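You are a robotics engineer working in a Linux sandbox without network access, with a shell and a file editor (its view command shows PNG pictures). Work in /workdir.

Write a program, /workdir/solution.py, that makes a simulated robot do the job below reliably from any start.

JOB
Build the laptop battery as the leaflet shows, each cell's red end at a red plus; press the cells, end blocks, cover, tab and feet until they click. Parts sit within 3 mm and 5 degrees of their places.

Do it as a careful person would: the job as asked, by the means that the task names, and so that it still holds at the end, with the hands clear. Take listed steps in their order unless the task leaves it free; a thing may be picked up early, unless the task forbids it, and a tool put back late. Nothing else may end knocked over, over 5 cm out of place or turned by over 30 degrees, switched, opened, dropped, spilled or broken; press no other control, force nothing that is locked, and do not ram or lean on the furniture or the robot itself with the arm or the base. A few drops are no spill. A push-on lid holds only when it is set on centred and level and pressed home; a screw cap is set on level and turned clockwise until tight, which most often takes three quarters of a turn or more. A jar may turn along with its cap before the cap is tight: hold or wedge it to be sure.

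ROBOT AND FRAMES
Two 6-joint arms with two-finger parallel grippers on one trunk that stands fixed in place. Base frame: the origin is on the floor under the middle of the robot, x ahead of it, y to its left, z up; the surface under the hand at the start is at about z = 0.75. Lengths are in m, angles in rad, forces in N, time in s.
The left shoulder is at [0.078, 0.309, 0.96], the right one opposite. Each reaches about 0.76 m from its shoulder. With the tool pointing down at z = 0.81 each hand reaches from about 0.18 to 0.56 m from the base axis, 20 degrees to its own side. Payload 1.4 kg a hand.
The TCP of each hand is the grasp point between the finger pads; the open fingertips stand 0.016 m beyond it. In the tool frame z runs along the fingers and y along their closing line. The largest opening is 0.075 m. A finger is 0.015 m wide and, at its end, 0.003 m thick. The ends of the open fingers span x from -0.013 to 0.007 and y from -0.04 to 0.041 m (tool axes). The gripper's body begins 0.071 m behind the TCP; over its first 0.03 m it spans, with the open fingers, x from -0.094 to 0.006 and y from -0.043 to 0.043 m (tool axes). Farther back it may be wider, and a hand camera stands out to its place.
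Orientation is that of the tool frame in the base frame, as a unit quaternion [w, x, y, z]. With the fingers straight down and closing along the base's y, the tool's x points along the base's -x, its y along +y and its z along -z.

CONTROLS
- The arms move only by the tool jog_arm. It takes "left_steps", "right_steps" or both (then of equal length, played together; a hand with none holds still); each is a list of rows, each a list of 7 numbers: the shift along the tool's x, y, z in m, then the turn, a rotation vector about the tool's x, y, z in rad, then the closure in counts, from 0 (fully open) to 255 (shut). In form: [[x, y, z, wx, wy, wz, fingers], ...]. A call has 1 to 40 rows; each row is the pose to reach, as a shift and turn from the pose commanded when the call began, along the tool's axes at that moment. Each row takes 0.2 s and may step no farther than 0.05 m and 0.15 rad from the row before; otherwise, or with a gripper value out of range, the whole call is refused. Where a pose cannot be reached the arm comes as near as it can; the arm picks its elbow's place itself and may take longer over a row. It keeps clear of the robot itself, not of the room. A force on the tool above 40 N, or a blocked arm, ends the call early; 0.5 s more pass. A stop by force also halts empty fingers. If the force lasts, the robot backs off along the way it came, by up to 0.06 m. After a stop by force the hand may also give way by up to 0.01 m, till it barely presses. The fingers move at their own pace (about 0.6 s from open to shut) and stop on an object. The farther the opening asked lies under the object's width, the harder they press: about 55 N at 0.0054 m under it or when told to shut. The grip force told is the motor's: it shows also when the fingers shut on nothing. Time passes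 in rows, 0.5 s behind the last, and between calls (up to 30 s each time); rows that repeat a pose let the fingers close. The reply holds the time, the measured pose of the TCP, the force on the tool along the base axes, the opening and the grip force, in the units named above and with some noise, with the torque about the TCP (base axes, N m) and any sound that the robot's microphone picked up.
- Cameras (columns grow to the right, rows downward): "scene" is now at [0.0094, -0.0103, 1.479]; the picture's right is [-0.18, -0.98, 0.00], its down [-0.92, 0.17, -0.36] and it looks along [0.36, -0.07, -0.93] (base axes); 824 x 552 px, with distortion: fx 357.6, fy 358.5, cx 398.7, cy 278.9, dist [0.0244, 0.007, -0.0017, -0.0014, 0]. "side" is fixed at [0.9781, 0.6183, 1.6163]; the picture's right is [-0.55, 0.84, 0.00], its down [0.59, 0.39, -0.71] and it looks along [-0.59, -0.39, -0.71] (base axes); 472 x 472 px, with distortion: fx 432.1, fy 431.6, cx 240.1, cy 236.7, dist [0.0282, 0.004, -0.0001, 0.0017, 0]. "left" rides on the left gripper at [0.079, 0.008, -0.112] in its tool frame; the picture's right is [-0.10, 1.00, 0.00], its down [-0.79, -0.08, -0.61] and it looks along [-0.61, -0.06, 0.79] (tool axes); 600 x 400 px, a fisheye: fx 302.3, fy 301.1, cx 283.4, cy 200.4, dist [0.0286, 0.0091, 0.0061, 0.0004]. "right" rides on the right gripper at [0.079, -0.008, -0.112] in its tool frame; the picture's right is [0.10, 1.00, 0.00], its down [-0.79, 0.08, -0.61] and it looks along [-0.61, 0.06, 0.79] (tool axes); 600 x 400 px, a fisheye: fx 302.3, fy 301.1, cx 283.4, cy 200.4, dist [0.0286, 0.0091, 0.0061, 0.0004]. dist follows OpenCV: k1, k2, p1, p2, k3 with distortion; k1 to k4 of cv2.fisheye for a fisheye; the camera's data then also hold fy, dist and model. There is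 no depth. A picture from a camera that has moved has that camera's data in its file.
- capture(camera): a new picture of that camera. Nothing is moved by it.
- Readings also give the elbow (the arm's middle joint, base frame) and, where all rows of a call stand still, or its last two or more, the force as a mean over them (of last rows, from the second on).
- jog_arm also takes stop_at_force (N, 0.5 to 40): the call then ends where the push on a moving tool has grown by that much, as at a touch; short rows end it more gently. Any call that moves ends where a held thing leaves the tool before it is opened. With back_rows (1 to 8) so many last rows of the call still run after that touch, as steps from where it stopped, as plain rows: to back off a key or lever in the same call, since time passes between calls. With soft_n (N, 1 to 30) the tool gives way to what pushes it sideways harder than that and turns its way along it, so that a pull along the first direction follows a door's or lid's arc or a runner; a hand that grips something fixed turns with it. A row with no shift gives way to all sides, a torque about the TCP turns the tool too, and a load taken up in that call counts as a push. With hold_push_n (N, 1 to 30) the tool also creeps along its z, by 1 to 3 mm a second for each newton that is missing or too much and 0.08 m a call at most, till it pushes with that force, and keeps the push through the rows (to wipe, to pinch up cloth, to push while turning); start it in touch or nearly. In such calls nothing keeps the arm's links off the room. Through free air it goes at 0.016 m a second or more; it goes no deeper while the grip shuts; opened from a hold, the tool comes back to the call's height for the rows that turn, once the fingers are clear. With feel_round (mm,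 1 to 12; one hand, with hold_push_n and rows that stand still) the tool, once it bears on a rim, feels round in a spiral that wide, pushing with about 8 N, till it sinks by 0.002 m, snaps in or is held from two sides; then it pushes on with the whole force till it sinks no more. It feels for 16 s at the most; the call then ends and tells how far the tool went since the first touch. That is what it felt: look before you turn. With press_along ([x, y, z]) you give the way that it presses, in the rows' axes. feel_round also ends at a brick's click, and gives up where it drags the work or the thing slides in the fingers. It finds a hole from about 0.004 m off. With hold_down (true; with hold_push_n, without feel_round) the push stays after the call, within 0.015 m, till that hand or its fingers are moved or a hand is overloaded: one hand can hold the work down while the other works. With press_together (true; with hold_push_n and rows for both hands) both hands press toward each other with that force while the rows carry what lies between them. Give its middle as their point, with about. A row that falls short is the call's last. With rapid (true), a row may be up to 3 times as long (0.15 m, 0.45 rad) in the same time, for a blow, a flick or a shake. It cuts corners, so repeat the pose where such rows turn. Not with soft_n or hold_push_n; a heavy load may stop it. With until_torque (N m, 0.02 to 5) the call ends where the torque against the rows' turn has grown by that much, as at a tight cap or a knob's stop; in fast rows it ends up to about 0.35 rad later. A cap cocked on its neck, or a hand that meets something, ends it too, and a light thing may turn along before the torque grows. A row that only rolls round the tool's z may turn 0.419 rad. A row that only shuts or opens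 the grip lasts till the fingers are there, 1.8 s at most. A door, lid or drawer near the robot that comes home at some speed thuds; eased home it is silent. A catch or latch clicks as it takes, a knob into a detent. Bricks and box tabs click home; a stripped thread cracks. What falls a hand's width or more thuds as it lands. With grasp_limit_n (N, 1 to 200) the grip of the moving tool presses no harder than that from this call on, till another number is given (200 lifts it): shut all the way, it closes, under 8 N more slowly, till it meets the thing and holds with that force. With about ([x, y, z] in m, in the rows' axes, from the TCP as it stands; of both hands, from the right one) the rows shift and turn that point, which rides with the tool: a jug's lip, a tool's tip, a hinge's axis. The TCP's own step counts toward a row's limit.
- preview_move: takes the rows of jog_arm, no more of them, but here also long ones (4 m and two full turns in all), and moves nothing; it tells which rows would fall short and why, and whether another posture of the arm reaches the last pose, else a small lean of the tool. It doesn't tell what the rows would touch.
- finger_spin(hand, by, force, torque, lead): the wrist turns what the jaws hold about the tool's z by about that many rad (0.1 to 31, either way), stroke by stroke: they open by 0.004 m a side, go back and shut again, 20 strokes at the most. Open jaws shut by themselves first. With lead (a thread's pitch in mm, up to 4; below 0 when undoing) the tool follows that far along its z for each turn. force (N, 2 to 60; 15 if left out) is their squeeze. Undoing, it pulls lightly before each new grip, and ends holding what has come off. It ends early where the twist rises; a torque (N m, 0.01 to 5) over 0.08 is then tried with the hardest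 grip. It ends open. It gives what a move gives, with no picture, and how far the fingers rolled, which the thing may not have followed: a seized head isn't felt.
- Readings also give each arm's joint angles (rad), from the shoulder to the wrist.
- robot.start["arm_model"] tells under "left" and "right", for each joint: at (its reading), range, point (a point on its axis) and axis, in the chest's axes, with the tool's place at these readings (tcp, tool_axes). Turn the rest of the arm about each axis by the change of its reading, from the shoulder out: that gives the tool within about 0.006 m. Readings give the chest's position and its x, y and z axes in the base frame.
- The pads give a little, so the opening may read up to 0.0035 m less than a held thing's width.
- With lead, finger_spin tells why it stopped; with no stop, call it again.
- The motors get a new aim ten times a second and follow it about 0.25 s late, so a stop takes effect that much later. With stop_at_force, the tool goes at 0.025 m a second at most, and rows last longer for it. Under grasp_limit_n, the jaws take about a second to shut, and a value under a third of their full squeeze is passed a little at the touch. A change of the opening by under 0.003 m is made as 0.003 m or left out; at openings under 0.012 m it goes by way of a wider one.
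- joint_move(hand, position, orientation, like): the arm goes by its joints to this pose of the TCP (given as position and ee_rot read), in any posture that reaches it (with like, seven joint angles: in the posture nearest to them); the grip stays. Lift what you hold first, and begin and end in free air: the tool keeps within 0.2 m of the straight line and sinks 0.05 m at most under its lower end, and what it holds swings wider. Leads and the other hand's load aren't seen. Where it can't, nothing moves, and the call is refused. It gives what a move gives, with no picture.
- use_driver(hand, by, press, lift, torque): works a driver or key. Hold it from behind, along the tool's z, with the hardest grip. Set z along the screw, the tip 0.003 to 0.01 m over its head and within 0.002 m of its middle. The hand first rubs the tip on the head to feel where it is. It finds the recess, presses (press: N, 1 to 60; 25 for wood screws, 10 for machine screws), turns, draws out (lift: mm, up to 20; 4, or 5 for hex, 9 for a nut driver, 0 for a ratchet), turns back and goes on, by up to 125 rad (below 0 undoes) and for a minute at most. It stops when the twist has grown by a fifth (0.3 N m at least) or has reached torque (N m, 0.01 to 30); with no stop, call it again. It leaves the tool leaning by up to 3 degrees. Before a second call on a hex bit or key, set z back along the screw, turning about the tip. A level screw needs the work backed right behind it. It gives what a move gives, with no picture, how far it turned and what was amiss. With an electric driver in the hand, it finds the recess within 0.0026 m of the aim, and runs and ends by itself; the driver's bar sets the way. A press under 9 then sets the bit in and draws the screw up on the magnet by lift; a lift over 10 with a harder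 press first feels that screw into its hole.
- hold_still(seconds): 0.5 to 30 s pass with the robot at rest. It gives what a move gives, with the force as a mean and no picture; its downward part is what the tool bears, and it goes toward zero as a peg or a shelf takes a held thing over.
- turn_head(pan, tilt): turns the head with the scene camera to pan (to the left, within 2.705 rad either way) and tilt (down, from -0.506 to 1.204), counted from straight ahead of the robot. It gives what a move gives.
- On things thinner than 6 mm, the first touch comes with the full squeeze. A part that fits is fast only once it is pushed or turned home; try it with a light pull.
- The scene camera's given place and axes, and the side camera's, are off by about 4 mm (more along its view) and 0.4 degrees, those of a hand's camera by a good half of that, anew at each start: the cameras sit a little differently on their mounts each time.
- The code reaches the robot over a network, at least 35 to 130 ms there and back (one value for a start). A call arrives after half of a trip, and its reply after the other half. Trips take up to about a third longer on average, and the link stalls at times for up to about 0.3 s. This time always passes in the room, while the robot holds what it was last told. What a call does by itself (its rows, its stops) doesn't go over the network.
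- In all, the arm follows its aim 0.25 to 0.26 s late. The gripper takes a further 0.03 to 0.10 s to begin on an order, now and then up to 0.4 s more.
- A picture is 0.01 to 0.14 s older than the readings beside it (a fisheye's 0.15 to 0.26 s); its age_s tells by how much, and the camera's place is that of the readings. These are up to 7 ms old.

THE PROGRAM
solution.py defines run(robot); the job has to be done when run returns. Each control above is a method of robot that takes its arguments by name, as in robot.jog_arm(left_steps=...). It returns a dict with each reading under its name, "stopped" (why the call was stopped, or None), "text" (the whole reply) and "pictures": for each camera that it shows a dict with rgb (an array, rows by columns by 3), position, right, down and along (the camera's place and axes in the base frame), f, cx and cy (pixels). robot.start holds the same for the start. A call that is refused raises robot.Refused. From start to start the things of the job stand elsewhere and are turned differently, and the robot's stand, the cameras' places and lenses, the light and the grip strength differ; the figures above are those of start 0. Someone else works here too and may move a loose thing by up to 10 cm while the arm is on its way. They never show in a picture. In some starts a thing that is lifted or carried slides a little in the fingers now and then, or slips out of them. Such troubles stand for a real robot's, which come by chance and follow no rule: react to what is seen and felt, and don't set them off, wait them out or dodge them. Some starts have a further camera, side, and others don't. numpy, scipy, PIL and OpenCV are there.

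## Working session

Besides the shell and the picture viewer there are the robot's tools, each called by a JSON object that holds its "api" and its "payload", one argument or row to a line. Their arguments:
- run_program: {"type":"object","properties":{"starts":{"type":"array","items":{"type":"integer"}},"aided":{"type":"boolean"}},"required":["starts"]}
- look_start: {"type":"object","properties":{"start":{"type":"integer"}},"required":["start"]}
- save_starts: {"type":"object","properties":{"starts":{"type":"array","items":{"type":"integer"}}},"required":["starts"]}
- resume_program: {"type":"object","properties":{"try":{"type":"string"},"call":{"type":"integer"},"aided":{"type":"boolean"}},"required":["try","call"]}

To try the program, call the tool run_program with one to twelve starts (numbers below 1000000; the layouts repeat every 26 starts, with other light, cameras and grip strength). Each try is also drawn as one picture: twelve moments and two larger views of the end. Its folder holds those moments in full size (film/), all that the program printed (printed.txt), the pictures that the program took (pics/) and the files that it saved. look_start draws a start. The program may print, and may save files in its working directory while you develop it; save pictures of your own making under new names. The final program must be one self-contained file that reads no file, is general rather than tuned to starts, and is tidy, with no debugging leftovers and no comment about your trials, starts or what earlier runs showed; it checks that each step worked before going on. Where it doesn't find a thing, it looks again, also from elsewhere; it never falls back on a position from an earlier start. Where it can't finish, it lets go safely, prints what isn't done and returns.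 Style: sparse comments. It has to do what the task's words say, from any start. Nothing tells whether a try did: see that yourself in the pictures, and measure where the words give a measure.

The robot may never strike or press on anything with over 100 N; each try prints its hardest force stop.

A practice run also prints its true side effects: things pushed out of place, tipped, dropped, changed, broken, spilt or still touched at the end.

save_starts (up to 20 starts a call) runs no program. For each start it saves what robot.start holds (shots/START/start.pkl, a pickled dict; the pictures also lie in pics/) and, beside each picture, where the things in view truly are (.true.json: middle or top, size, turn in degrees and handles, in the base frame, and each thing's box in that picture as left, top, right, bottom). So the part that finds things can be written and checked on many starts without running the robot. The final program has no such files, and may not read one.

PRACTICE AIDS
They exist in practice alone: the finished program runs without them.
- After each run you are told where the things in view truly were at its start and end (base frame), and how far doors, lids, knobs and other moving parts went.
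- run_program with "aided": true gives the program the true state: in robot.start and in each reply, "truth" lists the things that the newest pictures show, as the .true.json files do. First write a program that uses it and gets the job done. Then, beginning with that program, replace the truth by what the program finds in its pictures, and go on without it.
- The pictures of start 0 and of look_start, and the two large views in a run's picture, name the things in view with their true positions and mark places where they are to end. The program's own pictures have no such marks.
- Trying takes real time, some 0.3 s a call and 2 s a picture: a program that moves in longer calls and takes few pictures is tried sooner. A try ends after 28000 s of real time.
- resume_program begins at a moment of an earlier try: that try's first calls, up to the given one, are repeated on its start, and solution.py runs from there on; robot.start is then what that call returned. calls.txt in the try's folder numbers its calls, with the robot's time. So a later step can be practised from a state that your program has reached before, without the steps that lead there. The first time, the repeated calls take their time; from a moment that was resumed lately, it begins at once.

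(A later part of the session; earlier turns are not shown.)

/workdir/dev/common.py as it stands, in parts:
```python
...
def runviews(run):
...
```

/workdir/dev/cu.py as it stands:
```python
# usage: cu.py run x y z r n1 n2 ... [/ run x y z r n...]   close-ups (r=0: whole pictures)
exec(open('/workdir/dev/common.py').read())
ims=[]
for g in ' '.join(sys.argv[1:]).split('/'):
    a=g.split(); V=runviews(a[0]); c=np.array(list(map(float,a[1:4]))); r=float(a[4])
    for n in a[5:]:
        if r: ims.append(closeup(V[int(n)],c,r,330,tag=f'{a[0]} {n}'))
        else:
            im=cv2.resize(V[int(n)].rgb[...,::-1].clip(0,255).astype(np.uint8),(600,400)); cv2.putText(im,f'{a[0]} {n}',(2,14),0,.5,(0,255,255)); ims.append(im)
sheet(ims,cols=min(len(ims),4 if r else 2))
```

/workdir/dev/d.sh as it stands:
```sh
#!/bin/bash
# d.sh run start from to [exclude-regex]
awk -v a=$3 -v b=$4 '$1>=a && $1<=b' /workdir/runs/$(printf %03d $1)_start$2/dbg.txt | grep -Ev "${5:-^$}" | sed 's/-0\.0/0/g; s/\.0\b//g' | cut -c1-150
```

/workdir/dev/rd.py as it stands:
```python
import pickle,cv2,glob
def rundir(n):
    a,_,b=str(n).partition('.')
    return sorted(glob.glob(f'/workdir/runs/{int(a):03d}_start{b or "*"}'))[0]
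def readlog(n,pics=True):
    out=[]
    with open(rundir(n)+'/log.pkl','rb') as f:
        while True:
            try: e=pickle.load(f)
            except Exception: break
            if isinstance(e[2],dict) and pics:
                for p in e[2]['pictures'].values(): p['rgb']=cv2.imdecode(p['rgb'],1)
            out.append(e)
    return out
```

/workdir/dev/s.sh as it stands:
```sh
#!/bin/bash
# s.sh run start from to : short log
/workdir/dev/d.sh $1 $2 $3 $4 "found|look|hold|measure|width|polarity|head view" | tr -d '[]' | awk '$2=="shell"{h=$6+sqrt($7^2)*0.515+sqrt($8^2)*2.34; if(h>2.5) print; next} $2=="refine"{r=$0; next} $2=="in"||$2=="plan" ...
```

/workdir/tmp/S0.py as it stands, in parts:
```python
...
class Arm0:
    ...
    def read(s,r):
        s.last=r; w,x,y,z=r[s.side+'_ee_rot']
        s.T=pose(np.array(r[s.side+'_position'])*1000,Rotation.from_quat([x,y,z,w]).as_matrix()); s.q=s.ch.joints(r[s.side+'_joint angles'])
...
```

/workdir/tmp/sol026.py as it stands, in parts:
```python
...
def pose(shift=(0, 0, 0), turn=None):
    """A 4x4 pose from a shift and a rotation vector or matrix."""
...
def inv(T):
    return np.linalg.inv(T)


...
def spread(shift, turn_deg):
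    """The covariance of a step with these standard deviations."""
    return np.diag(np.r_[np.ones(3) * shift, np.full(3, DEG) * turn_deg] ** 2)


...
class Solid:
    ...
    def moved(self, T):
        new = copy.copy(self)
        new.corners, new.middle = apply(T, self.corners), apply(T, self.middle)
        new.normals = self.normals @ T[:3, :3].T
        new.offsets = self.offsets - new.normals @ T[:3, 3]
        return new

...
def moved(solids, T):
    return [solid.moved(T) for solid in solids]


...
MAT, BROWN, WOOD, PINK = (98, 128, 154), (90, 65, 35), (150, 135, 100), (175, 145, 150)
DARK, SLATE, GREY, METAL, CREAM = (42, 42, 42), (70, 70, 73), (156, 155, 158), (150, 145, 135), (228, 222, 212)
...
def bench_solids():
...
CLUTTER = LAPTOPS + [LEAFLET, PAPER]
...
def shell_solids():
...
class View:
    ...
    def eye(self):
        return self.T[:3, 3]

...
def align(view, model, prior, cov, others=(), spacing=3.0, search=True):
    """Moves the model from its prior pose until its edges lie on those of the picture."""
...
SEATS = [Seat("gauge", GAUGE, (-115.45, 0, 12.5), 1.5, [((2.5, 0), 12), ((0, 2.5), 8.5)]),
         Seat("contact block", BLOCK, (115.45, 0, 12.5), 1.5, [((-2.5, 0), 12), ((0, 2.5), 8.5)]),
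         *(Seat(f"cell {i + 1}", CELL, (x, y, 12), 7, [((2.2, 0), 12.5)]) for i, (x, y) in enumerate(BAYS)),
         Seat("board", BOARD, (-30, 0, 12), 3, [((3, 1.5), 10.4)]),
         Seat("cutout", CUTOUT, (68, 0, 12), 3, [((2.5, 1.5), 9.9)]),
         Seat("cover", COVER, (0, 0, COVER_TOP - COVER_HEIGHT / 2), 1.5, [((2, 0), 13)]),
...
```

{"api": "resume_program", "payload": {
  "try": "026_start19",
  "call": 118,
  "aided": true
}}

```text
start 19: the program crashed; ended at 281 s after 31 calls; force stops 0; side effects: pack shell is still touched; pack contacts is still touched; picture: runs/027_start19/film.png
truly, at the start (base frame, m): red protection board middle [0.429, -0.423, 0.768], turned -89.0 degrees; yellow thermal cutout middle [0.511, -0.279, 0.769], turned -169.0 degrees; green round cell middle [0.53, 0.163, 0.771], turned 61.0 degrees; green round cell middle [0.52, 0.082, 0.769], turned 84.0 degrees; green round cell middle [0.588, 0.171, 0.769], turned 84.0 degrees; green round cell middle [0.578, 0.076, 0.769], turned -96.0 degrees; green round cell middle [0.638, 0.182, 0.771], turned -133.0 degrees; green round cell middle [0.636, 0.07, 0.769], turned -96.0 degrees; blue contact block middle [0.587, -0.444, 0.757], turned -110.0 degrees; white charge gauge middle [0.484, -0.442, 0.757], turned -119.0 degrees; black battery cover middle [0.502, -0.099, 0.768], turned -96.0 degrees; orange release tab middle [0.42, -0.188, 0.755], turned -128.0 degrees; grey battery foot middle [0.531, -0.386, 0.765], turned 109.0 degrees; grey battery foot middle [0.661, -0.207, 0.763], turned 126.0 degrees; battery leaflet middle [0.657, 0.47, 0.883], turned -76.0 degrees
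truly, at the end (base frame, m): red protection board middle [0.429, -0.423, 0.768], turned -89.0 degrees; yellow thermal cutout middle [0.512, -0.279, 0.769], turned -169.0 degrees; green round cell middle [0.53, 0.163, 0.771], turned 61.0 degrees; green round cell middle [0.52, 0.082, 0.769], turned 84.0 degrees; green round cell middle [0.588, 0.171, 0.769], turned 84.0 degrees; green round cell middle [0.578, 0.076, 0.769], turned -96.0 degrees; green round cell middle [0.638, 0.182, 0.771], turned -133.0 degrees; green round cell middle [0.636, 0.07, 0.769], turned -96.0 degrees; blue contact block middle [0.591, -0.224, 0.778], turned -95.0 degrees; white charge gauge middle [0.611, 0.005, 0.773], turned -96.0 degrees; black battery cover middle [0.502, -0.099, 0.768], turned -96.0 degrees; orange release tab middle [0.42, -0.188, 0.755], turned -128.0 degrees; grey battery foot middle [0.531, -0.386, 0.765], turned 109.0 degrees; grey battery foot middle [0.661, -0.207, 0.763], turned 127.0 degrees; grey battery shell middle [0.6, -0.11, 0.768], turned -96.0 degrees; battery mat board middle [0.56, -0.105, 0.758], turned -96.0 degrees
truly, parts that move: f four key slides from 0 (shut) to 2 (open) mm: -0 at the start, -0 to -0 on the way, -0 at the end; f six key slides from 0 (shut) to 2 (open) mm: -0 at the start, -0 to -0 on the way, -0 at the end; fan wheel turns from 0 (shut) to 360 (open) degrees: -0 at the start, -0 to -0 on the way, -0 at the end; f one key slides from 0 (shut) to 2 (open) mm: -0 at the start, -0 to -0 on the way, -0 at the end
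Trouble: the gauge is not under the fingers
Trouble: the gauge is not where it was
Trouble: the right hand cannot reach
==== live from here
calls 149 sim s 281 MB 181 real s 105 cpu s 32
Traceback (most recent call last):
  File "solution.py", line 1889, in run
    try: _run(_LOG)
         ~~~~^^^^^^
  File "solution.py", line 1850, in run
    empty = job.build()
  File "solution.py", line 1843, in build
    if not self.persist(functools.partial(self.fill, seat), range(10)):
           ~~~~~~~~~~~~^^^^^^^^^^^^^^^^^^^^^^^^^^^^^^^^^^^^^^^^^^^^^^^
  File "solution.py", line 1829, in persist
    step(argument)
    ~~~~^^^^^^^^^^
  File "solution.py", line 1806, in fill
    part = self.fetch(seat)
  File "solution.py", line 1784, in fetch
    self.insert(move.arm, seat, inv(battery) @ target)
    ~~~~~~~~~~~^^^^^^^^^^^^^^^^^^^^^^^^^^^^^^^^^^^^^^^
  File "solution.py", line 1695, in insert
    went_in = self.ease_in(arm, seat, scene.battery.T @ target, np.array(signs))
  File "solution.py", line 1929, in ease
    if signs[1]<0: raise SystemError('end')
                   ^^^^^^^^^^^^^^^^^^^^^^^^
SystemError: end
```

```bash
cd /workdir && dev/d.sh 27 19 118 200 "look|shell|hold"; python3 dev/cu.py 27.19 116 0 15 38 118 123 125 129
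```

```text
118 above [115.5 -1.8 35.3 -0.5 0.3 179.9] TRUE [115.6 -1.7 35] y0 t0
121 stage 5 [-2 0.1 6.6 3.1 6.1 0] [-1.5 0.4 6.9 3.2 6.1 0] [113.6 0.1 20.9 -3.2 -6.1 -179.9] TRUE [113.4 0.1 21] y1 t7
123 stage 10 [5.8 1.4 5.6 3.2 5.2 -0.4] [2.3 0.7 6.1 3.2 5.4 -0.1] [117.4 0.3 20.1 -3.2 -5.4 180] TRUE [117.4 0.5 20] y1 t6
125 stage 13 [-3.9 -0.4 5.2 3.8 -0.2 0.3] [1.4 0.7 5 3.7 -0.3 -0.1] [116.5 0.4 18.9 -3.7 0.3 179.9] TRUE [116.3 1.4 19] y0 t3
127 stage 15 [1.1 0.2 4.1 3.5 -0.3 -0.1] [1.6 0.7 4.7 3.6 -0.3 -0.1] [116.7 0.4 18.7 -3.6 0.3 179.9] TRUE [116.3 1.4 19] y0 t3
129 stage 18 [1.3 -1.2 3.9 3.1 -0.3 0] [1.6 0.2 4.9 3.4 -0.3 0] [116.7 -0.1 18.9 -3.4 0.3 179.9] TRUE [116.3 1.4 19] y0 t3
131 stage 99 [4.8 -2.2 5.8 -0.5 -0.6 -0.1] [1.5 -5.1 4.3 -0.8 -0.7 0.3] [116.6 -5.4 18.2 0.8 0.7 -179.7] TRUE [115.9 -4.7 18] y1 t2
131 eased in [1 1] [1.5 -5.1 4.3 -0.8 -0.7 0.3] [] 
136 above [115.4 -0.9 35.8 0.1 0 -180] TRUE [115.5 -0.7 36] y0 t1
139 stage 5 [0.4 -1.9 7.4 -3.8 6.5 -0.5] [-0.8 -2.1 7.6 -3.8 6.4 -0.2] [115.4 -2.2 21.6 3.8 -6.4 179.7] TRUE [114.6 -1.8 22] y0 t8
141 stage 10 [4.9 -1.2 6.5 -3.6 5.4 0] [1.4 -1.6 6.8 -3.6 5.7 0.1] [117.6 -1.7 20.8 3.6 -5.7 -179.9] TRUE [117.6 -1.5 21] y1 t7
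143 RELOCATE 0.64/948 0.79/922 0.79/916 0.79/917 [4.1 0.8 0.1 0.2 -0.2 -0.1] 
143 stage 13 [-5.2 -2.8 4.4 -3.3 -0.1 0.4] [0.5 -1.6 4.2 -3.2 -0.3 0.2] [116.7 -1.7 18.2 3.2 0.3 -179.7] TRUE [116.6 -1.6 18] y1 t4
145 stage 15 [1.7 3.8 4.5 -2.4 -0.2 -0.1] [-0.2 2.6 4.1 -2.5 -0.2 0.1] [116 2.5 18 2.5 0.2 -179.7] TRUE [115.1 3.3 18] y1 t3
147 stage 18 [0.6 3.7 4.6 -2.5 -0.3 0] [-0.3 3.1 4.3 -2.6 -0.3 0.1] [115.9 3 18.2 2.6 0.3 -179.7] TRUE [115.1 3.3 18] y1 t4
149 stage 99 [-1.7 1.6 3 0.4 -0.3 0.3] [-0.5 2.6 3.5 0.5 -0.4 0.1] [115.7 2.5 17.5 -0.5 0.4 -179.7] TRUE [115.1 3.3 18] y1 t0
149 eased in [1 -1] [-0.5 2.6 3.5 0.5 -0.4 0.1] [] 
```

View /workdir/tmp/o1.png

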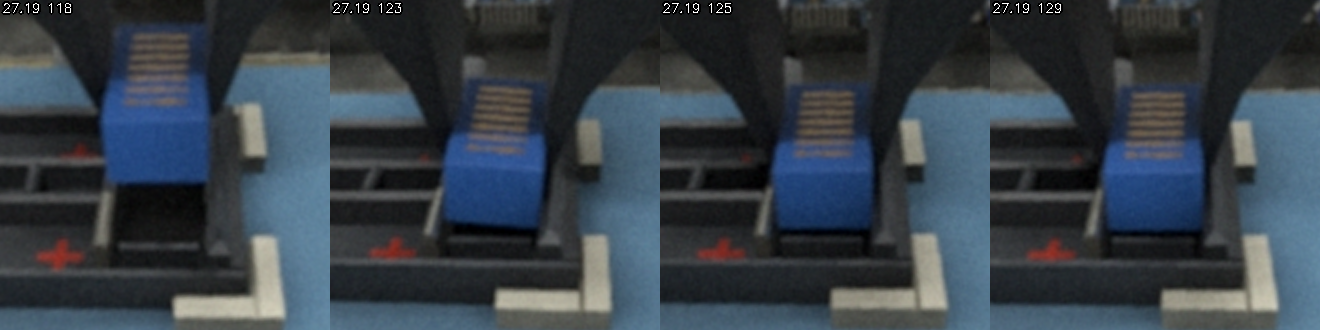

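```bash
cd /workdir && dev/s.sh 26 4 60 190 | cut -c1-105; echo ...; dev/s.sh 26 4 370 480 | cut -c1-105 | head -50
```

```text
60 eased in 1 1 -1.2 -0.1 0.1 -0.1 0.2 0.1  
65 refine gauge 0.92/168 -115.7 -0.5 13.1 0.1 -0.7 -179.1 TRUE -114.7 -0.1 14 y-180 t0
65 in seat 0 -0.1 0.6 -0.1 0.7 0.9 
67 touch -0.9 -2 -0.3 -0.5 0.2 -0.1 
68 press 14 -0.6 0.6 0 -0.2 0.1 0.2  
69 press 20 -0.9 0.6 -1.3 -0.2 0.1 0.2 snap' 
70 ===== contact block 
74 refine block 0.70/323 63.6 -165.5 2.5 -14 -5.6 153.2 TRUE 62.7 -164.9 2 y-28 t17
74 plan right 1.60 True 60.7 -174.9 18.9 171.3 49.6 -123.4 > 115.2 -5.8 32.3 -180 36 -90 
82 landed -1.9 0.9 0.7 -0.2 0.3 0.1 
85 TROUBLE the grasp of the block failed 
92 refine block 0.71/291 59.7 -160.6 3 13.3 10 -35.4 TRUE 58.3 -161.7 3 y-36 t17
92 plan right 1.09 True 56.5 -170 19.3 164.9 48.3 -136.7 > 115.4 -5.7 32.3 -180 36 -90 
95 RELOCATE 0.48/425 0.45/299 0.55/409 0.59/395 -3.7 -9.2 2.4 -0.2 -0.2 -0.1 
96 landed -2.8 3.3 2.8 0.8 0.4 0.2 
98 landed -0.6 3 2.7 0.6 0.3 -0.1 
100 landed 1.9 0 -0.6 0 -0.3 -0.1 
107 RELOCATE 0.42/828 0.75/837 0.74/821 0.74/816 6.4 9.3 -4.8 1.2 -0.2 0.5 
109 eased in 1 1 0.2 -0.3 2.2 0 0 -0.1  
116 eased in 1 -1 0.2 3.7 2.3 0.3 -0.1 -0.2  
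123 eased in 1 1 0.5 -5.7 2.8 -1.3 -0.3 -0.2  
130 eased in 1 -1 0.9 2.7 1.7 0 -0.6 -0.2  
131 TROUBLE the contact block does not go in 
135 RELOCATE 0.45/540 0.60/340 0.66/579 0.65/545 -2.4 -8.7 6.2 0.2 -0.1 -0.1 
136 set down -0.3 -3.1 -0.2 -0.7 -0.1 0.1 
141 RELOCATE 0.27/849 0.71/882 0.72/869 0.72/874 3.1 10 -7.9 -0.7 0 -0.1 
143 refine block 0.87/291 179.7 -120.8 7.5 -0.1 -0.1 -179.5 TRUE 178.3 -122.6 7 y0 t0
143 plan right 1.09 True 179.8 -126.2 25.8 179.8 36.1 -89.6 > 116.2 -4.8 32.3 180 36 -89.8 
146 RELOCATE 0.46/521 0.60/294 0.67/471 0.69/531 -2.7 -9.7 5.9 0.5 -0.1 -0.1 
147 landed -2.9 -0.4 -0.2 -0.2 0.3 0 
149 landed -2.4 0.4 0.1 0.1 -0.3 0.5 
156 RELOCATE 0.33/887 0.78/914 0.77/914 0.77/914 2.4 9.8 -8.9 -0.3 0.2 0 
158 eased in 1 1 0.4 -3.4 1.3 -0.9 -0.2 -0.2  
165 eased in 1 -1 0.8 2.1 1 0.1 -0.5 -0.3  
170 refine block 0.32/297 116.8 2 15.1 -8.1 1.9 177.4 TRUE 115.9 -0.9 14 y0 t0
170 in seat 0.4 1.4 2.6 8.1 -2 -2.5 
170 TROUBLE the contact block is not seated 
172 refine block 0.37/286 115.9 1.2 13.5 -1.3 0.3 -179.8 TRUE 115.9 -0.9 14 y0 t0
172 in seat -0.4 0.6 1 1.3 -0.3 0.2 
174 touch -0.8 -1.6 1.6 -0.2 0 -0.1 
175 press 14 -0.3 -0.4 -0.9 -0.3 0 0.1 snap' 
176 ===== cell 1 
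181 refine cell 0.68/174 -182.7 -40 8.9 0 0.7 0.1 TRUE -182.1 -38.9 9 y0 t2
181 plan left 0.37 True -184.8 -40 22.1 -180 15.3 -179.9 > -70.4 16.6 32.1 173.8 15.9 178.3 
185 landed -0.7 1.1 0.9 0.2 -0.1 0 
...
373 refine board 0.55/690 208.4 25.9 9 -1.8 -0.4 168.3 TRUE 208.5 23.4 9 y-13 t0
373 plan left 15.40 True 166.9 26 26.2 138.7 24.7 147.8 > -71.7 0.9 34.6 -180 32 179.9 
380 landed 1.8 -1.2 1.7 0.1 0 -0.2 
382 landed 0.2 -2.5 -1.1 -0.1 0.1 -0.2 
384 RELOCATE 0.25/673 0.55/652 0.55/655 0.55/653 -3.7 -2.3 -3 -0.2 0.1 0.1 
389 RELOCATE 0.32/626 0.65/579 0.65/567 0.65/569 3.5 2.3 3.2 0.3 0.1 0 
391 eased in 1 1 0.1 -0.4 3.9 0.2 0.2 -0.2  
398 eased in -1 -1 3.1 1.1 -1.5 -0.5 -0.7 0.1  
405 eased in -1 1 2.2 -1 -1.9 -0.1 -0.3 -0.3  
410 RELOCATE 0.39/805 0.56/808 0.56/788 0.56/781 1.4 3.5 -3.9 0.2 -1.4 -1 
410 shell 0.58/681 -3.1 -2.9 2.9 -0.1 1.2 0.8 
410 push shell 3 3.54 
417 RELOCATE 0.45/808 0.54/793 0.54/785 0.54/783 -0.1 0 -4.9 1.2 -0.6 -0.7 
417 shell 0.58/679 -3.2 -2.9 2.9 0.1 0.9 0.6 
417 push shell 3 2.53 
424 shell 0.58/696 -3.5 -3.1 2.7 0.3 0.8 0.3 
424 push shell 3 2.15 
431 shell 0.60/654 -3.3 -2.4 2.9 0.2 0.9 0.4 
431 push shell 3 2.60 
438 shell 0.58/684 -3.7 -2.1 2.6 0.5 0.7 -0.1 
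438 push shell 0 2.09 
445 shell 0.59/686 -3.5 -2.1 2.8 0.3 1 0.2 
445 push shell 3 2.48 
450 TROUBLE the shell is out of its brackets 
452 shell 0.59/674 -3.7 -0.3 2.6 0.8 0.8 -0.8 
452 push shell 3 1.75 
459 shell 0.62/663 -3.8 -0.3 2.7 0.8 0.8 -0.8 
459 push shell 3 1.91 
466 shell 0.60/672 -4 -0.6 2.5 1.1 0.5 -1.3 
466 push shell 3 1.68 
473 shell 0.61/670 -4.1 -0.4 2.6 1.1 0.4 -1.3 
473 push shell 3 1.45 
480 shell 0.60/671 -4.3 -0.3 2.5 1.2 0.4 -1.6 
480 refine board 0.64/464 -34.2 0.5 13.3 -0.9 0.2 177.6 TRUE -33.3 0.2 16 y-1 t1
480 in seat 0.3 -0.7 1 0.9 -0.3 -0.3 
480 ===== cutout 
```

```bash
cd /workdir
cat > tmp/a1.py <<'E'
exec(open('/workdir/dev/common.py').read())
table,*fit_=bench_solids(); marks=[s for s in fit_ if s.colour in (CREAM,PINK)]; mat=[s for s in fit_ if s.colour not in (CREAM,PINK)]
for run in sys.argv[1:]:
    V=runviews(run); model=shell_solids(); done=None; out=[]
    for l in open(rundir(run)+'/dbg.txt'):
        w=l.split()
        if w[1]=='=====':
            if done: model=model+moved(done.kind.solids,done.T)
            done=[s for s in SEATS if s.name==' '.join(w[2:])][0]
        if w[1]=='hold': held=w[0]
        if w[1]=='shell' and w[0]!=globals().get('held') and len(out)<26:
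            v=V[int(w[0])]; rest=[table]+CLUTTER+mat
            b=align(v,marks,np.eye(4),spread(3,1),model+rest,2.5)
            f=align(v,model,b.T@pose((0,0,1)),spread((3,3,2),(3,1,1)),moved(marks,b.T)+rest[:0],4.0)
            T=inv(b.T)@f.T
            out.append(f"{w[0]}:{b.score:.2f}/{b.count} {f.score:.2f} {T[0,3]:.1f},{T[1,3]:.1f},{T[2,3]:.1f}" if len(sys.argv)<3 or abs(T[:3,3]).max()>1.6 else '.')
    print(run,' | '.join(out)); del V
E
export OMP_NUM_THREADS=1 OPENBLAS_NUM_THREADS=1; (python3 tmp/a1.py 26.4; python3 tmp/a1.py 26.11 26.18 24.3)& python3 tmp/a1.py 26.2 26.23 25.0 25.3 25.8 25.14 24.1 24.12 24.20; wait
```

```text
26.4 39:0.49/594 0.73 -0.3,-0.3,0.3 | 65:0.49/600 0.70 -0.5,-0.6,0.2 | 88:0.59/287 0.71 0.6,-0.9,0.5 | 141:0.60/261 0.69 0.9,0.2,0.2 | 170:0.56/298 0.65 0.7,0.7,0.1 | 172:0.55/303 0.64 0.8,0.5,0.2 | 198:0.41/271 0.66 -0.7,-0.1,0.1 | 221:0.73/61 0.68 -0.5,-0.2,0.3 | 248:0.63/53 0.65 -1.4,-0.5,1.0 | 271:0.82/413 0.58 -0.9,0.2,0.0 | 317:0.64/79 0.56 -0.8,0.4,-0.2 | 362:0.64/42 0.46 -1.5,-0.2,0.7 | 410:0.70/163 0.42 -3.3,-2.4,2.3 | 417:0.64/151 0.42 -3.6,-2.0,2.0 | 424:0.72/160 0.35 -3.9,-2.9,0.3 | 431:0.65/158 0.43 -3.7,-1.4,2.1 | 438:0.52/148 0.41 -3.7,-1.0,2.1 | 445:0.62/147 0.42 -3.7,-1.1,2.1 | 452:0.51/148 0.42 -3.9,0.9,1.9 | 459:0.65/173 0.39 -4.1,0.5,0.8 | 466:0.64/144 0.43 -4.1,1.1,1.8 | 473:0.67/153 0.44 -4.0,1.3,1.9 | 480:0.67/159 0.43 -4.1,1.6,1.8 | 507:0.66/384 0.50 -2.9,0.3,3.2 | 518:0.72/48 0.52 -2.4,2.6,1.2 | 547:0.65/404 0.51 -2.9,0.4,3.2
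26.11 . | . | . | . | . | . | . | . | . | . | 254:0.54/113 0.73 3.1,4.8,0.1 | 267:0.40/348 0.72 1.9,5.3,-0.1 | 296:0.70/57 0.69 7.1,3.6,3.8 | 306:0.50/252 0.72 7.3,4.9,2.1 | 314:0.49/239 0.74 7.3,4.8,2.1 | 321:0.49/217 0.73 7.5,4.7,2.2 | 348:0.68/36 0.71 9.5,4.3,2.7 | 358:0.51/172 0.73 6.9,4.8,1.6 | 382:0.77/36 0.68 6.4,2.7,4.1 | 392:0.56/142 0.73 3.1,5.2,0.6 | 422:0.78/36 0.70 9.0,4.7,2.7 | 433:0.48/202 0.73 7.4,5.1,2.5 | 440:0.50/205 0.72 7.2,5.3,2.1 | 447:0.46/191 0.73 7.1,5.2,2.1
26.18 . | . | . | . | . | . | . | . | . | . | . | . | . | . | . | . | . | . | . | . | 518:0.22/258 0.04 -1.4,-4.2,1.3
24.3 . | . | . | . | . | . | . | . | 330:0.42/68 0.55 1.2,-10.8,4.6 | 339:0.69/386 0.60 0.3,-12.3,3.5 | 346:0.68/387 0.61 0.4,-12.3,3.5 | 353:0.71/388 0.60 0.3,-12.3,3.6 | 360:0.69/393 0.61 0.4,-12.3,3.5 | 367:0.69/385 0.61 0.4,-12.3,3.6
26.2 . | . | . | . | . | . | . | . | . | . | . | 298:0.77/311 0.36 -3.4,-0.3,-1.3 | . | 338:0.68/324 0.18 1.0,6.6,4.2 | . | . | . | . | . | 460:0.78/322 0.51 -2.5,0.5,-1.0
26.23 . | . | . | . | . | . | . | . | . | . | . | 346:0.73/250 0.11 4.4,-2.3,1.0 | . | . | . | . | . | . | . | . | . | . | . | . | . | .
25.0 . | . | . | . | . | . | . | . | 251:0.77/250 0.33 -2.5,-0.6,-0.7 | . | 327:0.64/241 0.13 1.9,5.8,4.1 | . | . | . | . | 421:0.82/284 0.54 -2.2,-0.2,-1.2
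25.3 . | . | . | . | . | . | . | . | . | . | 313:0.62/495 0.14 -2.7,-0.7,0.6 | . | . | . | . | 413:0.75/422 0.62 -2.1,0.6,-0.4
25.8 . | . | . | . | . | . | . | . | . | . | . | . | . | . | . | . | . | .
25.14 . | . | . | . | . | . | . | . | 325:0.80/350 0.42 -2.1,-0.2,-0.3 | . | . | . | 387:0.75/443 0.53 -1.7,0.0,-0.3 | . | . | 434:0.77/372 0.55 -2.6,-0.4,-1.0
24.1 . | . | . | . | . | . | . | . | . | . | 298:0.60/438 0.17 -3.1,13.0,-0.6 | . | . | 372:0.71/423 0.52 -2.9,0.3,-1.1
24.12 . | . | . | . | . | . | . | . | 256:0.70/445 0.53 -1.8,-0.4,-0.2 | . | . | . | . | . | 416:0.72/387 0.60 -1.9,0.4,-0.5
24.20 . | . | . | . | . | . | . | . | . | . | 321:0.65/495 0.18 0.1,7.8,3.5 | . | . | 390:0.77/444 0.58 -2.4,-0.3,-0.9
```

```bash
cd /workdir; wc src/*.py
```

```text
   72   253  1835 src/10_math.py
   61   441  3137 src/20_kin.py
   86   421  3668 src/30_solid.py
  182  1283  9236 src/40_world.py
  172  1121  9397 src/50_vision.py
  223  1676 13075 src/55_find.py
  320  1892 16328 src/60_arm.py
  238  1949 14758 src/70_plan.py
  225  1277 11234 src/80_scene.py
  267  1471 12968 src/90_job.py
 1846 11784 95636 total
```

```bash
cd /workdir; cat src/90_job.py
```

```text
# ---------------------------------------------------------------- the job

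GRIP_FORCE, PRESS_FORCES = 40, (14, 20, 26, 31, 36)
PRESS_POINT, PRESS_OPENING = np.array([5.8, 0, 15.5]), 6.0
SHELL_HANDLES = np.array([(100 * s, 29.5 * t, 4) for s, t in SIDES] + [(134.2, 0, 4), (-134.2, 0, 4)])
SHELL_NORMALS = np.array([t * EY for _, t in SIDES] + [EX, -EX])


class Job:
    """Fills the seats in the leaflet's order."""

    def __init__(self, robot):
        self.robot, self.scene, self.planner, self.last_move = robot, Scene(robot), None, None

    @property
    def clicked(self):
        return any("snap" in sound or "click" in sound for arm in self.scene.arms for sound in arm.heard)

    def forget_sounds(self):
        for arm in self.scene.arms:
            arm.heard.clear()

    def check_hold(self, arm, view, covs):
        """Measures how the part lies in the fingers; a wider covariance wins only if it fits clearly better."""
        turn, believed, least = np.kron(np.eye(2), arm.tool[:3, :3]), arm.tool @ arm.hold, 0.2
        for cov in (turn @ cov @ turn.T for cov in covs):
            fit = align(view, arm.load.model, believed, cov, self.scene.fixed + self.scene.loose(), 2.0)
            note("hold", f"{fit.score:.2f}/{fit.count}", turn.T @ offset(fit.T, believed), arm.width)
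            if fit.score > least and plausible(offset(fit.T, believed), cov):
                arm.hold, least = inv(arm.tool) @ fit.T, fit.score + 0.08

    def pick(self, part, move):
        scene, arm, planned = self.scene, move.arm, part.T
        arm.opening = min(move.width + move.gap, OPEN)
        scene.reach(arm, pose(22 * way_out(move.take)) @ move.take)
        part.missed = not scene.refine(part, scene.look(arm), spread((1.5, 1.5, 0.3), (0.7, 0.7, 2))) and not part.missed
        if part.missed:
            raise Trouble(f"the {part.kind.name} is not under the fingers")
        take = part.T @ inv(planned) @ move.take
        arm.land(take)
        arm.grip(0, grasp_limit_n=GRIP_FORCE)
        note("width", arm.width, move.width)
        if abs(arm.width + PAD_GIVE - move.width) > 1.8:
            arm.grip(min(max(move.width, arm.width) + move.gap, OPEN))
            arm.back_off()
            raise Trouble(f"the grasp of the {part.kind.name} failed")
        scene.parts.remove(part)
        arm.load, arm.hold, self.last_move = part, move.hold, move
        view = scene.look(arm)
        arm.hold = nudged(move.hold, offset(inv(arm.tool) @ part.T, inv(take) @ part.T) * (1, 0, 1, 0, 1, 0))
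        self.check_hold(arm, view, [spread((0.8, 0.4, 0.5), (0.5, 1.5, 0.5))])
        arm.back_off()

    def bring(self, arm, target):
        """Carries the part to above the target and makes sure that it is still held, and how."""
        self.scene.reach(arm, raised(target @ inv(arm.hold), 22))
        if abs(arm.width + PAD_GIVE - self.last_move.width) > 4:
            raise Trouble(f"the {arm.load.kind.name} has slipped out")
        view = self.scene.look(arm)
        if arm.load.kind is not FOOT:  # grey on grey shows too little
            self.check_hold(arm, view, [spread((0.5, 0.3, 0.4), (0.4, 1.5, 0.4)), spread((3, 0.3, 3), (0.5, 4, 0.5))])
        return view

    def let_go(self, arm, gap):
        part = arm.load
        part.T, part.charts = arm.tool @ arm.hold, []
        part.top = part.T[:3, 2]
        arm.send([arm.q])
        arm.load = None
        self.scene.parts.append(part)
        arm.grip(min(arm.width + PAD_GIVE + gap, OPEN))
        arm.back_off()

    def set_down(self, arm, target):
        self.bring(arm, target)
        T = target @ inv(arm.hold)
        arm.bear([(raised(T, 6), np.zeros(3), 3), (T, -EZ, 3), (T, -EZ, 1)], arm.hold[:3, 3])
        note("set down", offset(arm.tool, T))
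        self.let_go(arm, PICK_GAP)

    def ease_in(self, arm, seat, target, signs):
        """Comes down beside the seat with the leading edge low, drags that edge against the far rim, and levels."""
        size, axes = seat.kind.size, self.scene.battery.T[:3, :2]
        sole, T = target[:3, 3] - EZ * size[2] / 2, target @ inv(arm.hold)

        def tool_at(shift, height):
            slope = axes @ (np.sign(shift) * np.clip(seat.dip / size[:2], -8 * DEG, 8 * DEG))
            return pose(sole + axes @ shift + EZ * (height - sole[2]), np.cross(slope, EZ)) @ pose(-sole) @ T

        shift, legs = signs * np.sum([slide for slide, _ in seat.slides], 0), []
        arm.go(tool_at(shift, seat.slides[0][1] + 13), 10, rest=0)
        for slide, height in seat.slides:
            legs += [(tool_at(shift, height), -0.5 * EZ, 2 if legs else 4), (tool_at(shift, height), -EZ, 1)]
            moved_on = pose(-axes @ (signs * slide)) @ tool_at(shift, height)
            drag = -seat.drag * axes @ unit(np.sign(signs * slide))
            legs += [(moved_on, drag - 1.2 * EZ, 4), (moved_on, drag - 1.2 * EZ, 1)]
            shift = shift - signs * slide
        arm.bear(legs + [(T, 0.4 * drag - 1.5 * EZ * (seat.proud < 2), 3), (T, np.zeros(3), 2)], apply(inv(T), sole))
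        miss = offset(arm.tool @ arm.hold, target)
        note("eased in", signs, miss, arm.heard)
        return self.clicked or bool(np.all(np.abs(miss[:2]) < np.add(seat.slack, 0.5)) and miss[2] < (1.7 if seat.clicks else 2.5))

    def insert(self, arm, seat, target):
        """Eases the part into its seat, from another side whenever it is left riding on a rim."""
        scene = self.scene
        self.forget_sounds()
        for signs in seat.signs:
            if scene.shell_astray(self.bring(arm, scene.battery.T @ target), arm.held_solids) is not None:
                break
            went_in = self.ease_in(arm, seat, scene.battery.T @ target, np.array(signs))
            scene.battery.cov = scene.battery.cov + sliding(0.6, 0.2)
            if went_in:
                return self.let_go(arm, 9 if seat.clicks else 3.2)
            arm.back_off(15)
        raise Trouble(f"the {seat.name} does not go in")

    def press(self, part):
        """Presses the middle of the part with the fingertips, harder each time, until it clicks."""
        top = part.place + EZ * part.kind.size[2] / 2
        arm, T = self.scene.aim(top, PRESS_POINT, lean=10)
        arm.opening = PRESS_OPENING
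        self.scene.reach(arm, raised(T, 16))
        arm.bear([(raised(T, 4), np.zeros(3), 3), (T, -3 * EZ, 3)], PRESS_POINT)
        note("touch", offset(arm.tool, T))
        T = arm.tool
        with contextlib.suppress(Trouble):
            for force in PRESS_FORCES:
                if not self.clicked:
                    arm.bear([(T, -force * EZ, 5), (T, -force * EZ, 2), (T, -2 * EZ, 2)], PRESS_POINT)
                    note("press", force, offset(arm.tool, T), arm.heard)
                    T = raised(T, min(offset(arm.tool, T)[2], 0))
            arm.back_off()
        arm.regain_step()

    def push(self, place, shift):
        """Pushes at a place on the side of something with the shut fingertips."""
        arm, T = self.scene.aim(place, FINGER_TIP * EZ)
        points, way = apply(T, HAND_POINTS) - place, unit(shift)
        T = pose(-way * np.max(points[points[:, 2] < 10] @ way) - EZ * points[:, 2].min()) @ T
        arm.opening = 0
        self.scene.reach(arm, pose(-5 * way) @ T)
        arm.follow([(arm.joints_for(pose(shift) @ T), 2.5)], rest=1)
        arm.follow([(arm.joints_for(pose(-5 * way) @ arm.tool), 5)], rest=0)
        arm.back_off()

    def look_at_seat(self, seat):
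        """A view of the seat. A shell that has been lifted onto a bracket is first pushed back in."""
        scene = self.scene
        for overshoot in (3, 4, 5, 7, 9, 11):
            view = scene.look_at(apply(scene.battery.T, seat.T[:3, 3]), PRESS_POINT + 35 * EZ, (0,), 10)
            astray = scene.shell_astray(view)
            if astray is None:
                return view
            shifts = np.sum((apply(astray, SHELL_HANDLES) - apply(scene.battery.T, SHELL_HANDLES)) * (SHELL_NORMALS @ astray[:3, :3].T), 1)
            i = shifts.argmax()
            note("push shell", i, shifts[i])
            self.push(apply(astray, SHELL_HANDLES[i]), -(shifts[i] + overshoot) * scene.battery.T[:3, :3] @ SHELL_NORMALS[i])
            scene.battery.cov = sliding(1, 0.4)
        raise Trouble("the shell is out of its brackets")

    def lies_in(self, part, seat, height):
        """Looks whether the part lies in its seat, at most so high above its place."""
        scene, believed = self.scene, part.T
        view = self.look_at_seat(seat)
        place = min((scene.battery.T @ T for T in seat.ways), key=lambda T: norm(T[:3, 0] - believed[:3, 0]))
        part.T = raised(place, height / 2)
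        if not scene.refine(part, view, seat.doubt):
            part.T = believed
            return False
        miss = offset(part.T, place)
        note("in seat", miss)
        most_turn = (np.inf, 2.8, 6) if seat.kind is CELL else 8 if height else 4
        return bool(np.all(np.abs(miss[:2]) < seat.slack) and miss[2] < height + 2 and np.all(np.abs(miss[3:]) / DEG < most_turn))

    def plan(self, seat, part):
        """The part to use and its next move, planned from a close look."""
        scene = self.scene
        if not scene.count(seat.kind):
            scene.search(seat.kind)
        self.planner = planner = Planner(scene, seat)
        if part not in scene.parts:
            part = min((other for other in scene.parts if other.kind is seat.kind), key=planner.ease)
        scene.inspect(part)
        move = planner.move(part)
        if not move:
            part.detours += 1
            raise Trouble(f"there is no way to grasp the {seat.kind.name}")
        note("plan", move.arm.side, move.cost, move.final, "take", move.take, "leave", move.leave)
        return part, move

    def fetch(self, seat):
        """Carries a part to its seat, with as many changes of grasp as that takes."""
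        part = None
        while True:
            part, move = self.plan(seat, part)
            target, battery = move.leave @ move.hold, self.scene.battery.T
            self.pick(part, move)
            if move.final:
                self.insert(move.arm, seat, inv(battery) @ target)
                return part
            part.detours += 1
            self.set_down(move.arm, target)

    def settle(self, part, seat):
        """Presses the part home if it has to click, and tells whether it is seated."""
        if not seat.clicks:
            return self.lies_in(part, seat, 0)
        if not self.clicked and (part.top[2] > 0 or part.kind is CELL) and self.lies_in(part, seat, seat.proud):
            self.press(part)
            part.presses += 1
            if part.presses % 3 == 0 and part.kind in (FOOT, TAB):  # these look the same upside down, but then never click
                part.top = -part.top
        return self.clicked

    def fill(self, seat, attempt):
        scene = self.scene
        part = next((part for part in scene.parts if part.kind is seat.kind and norm(part.place - seat.T[:3, 3]) < 14), None)
        if attempt and not part:
            self.look_at_seat(seat)
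        if not (part and self.settle(part, seat)):
            part = self.fetch(seat)
            if not self.settle(part, seat):
                raise Trouble(f"the {seat.name} is not seated")
        scene.parts.remove(part)
        scene.wanted.remove(seat.kind)
        scene.battery.model = scene.battery.model + moved(seat.kind.solids, seat.T)
        self.forget_sounds()

    def recover(self):
        """Brings the arms back under control and puts down whatever they hold."""
        for arm in self.scene.arms:
            if not arm.parked:
                arm.regain_step()
            if arm.load and abs(arm.width + PAD_GIVE - self.last_move.width) > 4:
                arm.load = None
            if arm.load:
                self.set_down(arm, self.planner.aside(arm.load, self.last_move) @ arm.hold)

    def persist(self, step, arguments):
        """Tries the step with each argument in turn until it works."""
        for argument in arguments:
            try:
                self.recover()
                step(argument)
                return True
            except (Trouble, self.robot.Refused) as trouble:
                print(f"Trouble: {trouble}")
                note("TROUBLE", trouble)
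        return False

    def build(self):
        """Returns the seats that stay empty."""
        if not self.persist(self.scene.get_bearings, (0.0, -0.3, 0.3)):
            return SEATS
        for i, seat in enumerate(SEATS):
            if skip(self, seat): continue  # dbg
            note("=====", seat.name)
            if not self.persist(functools.partial(self.fill, seat), range(10)):
                return SEATS[i:]
        return []


def run(robot):
    job = Job(robot)
    empty = job.build()
    job.persist(job.scene.park, [None] * 3)
    print("Not done: " + ", ".join(seat.name for seat in empty) if empty else "The battery is built.")
```

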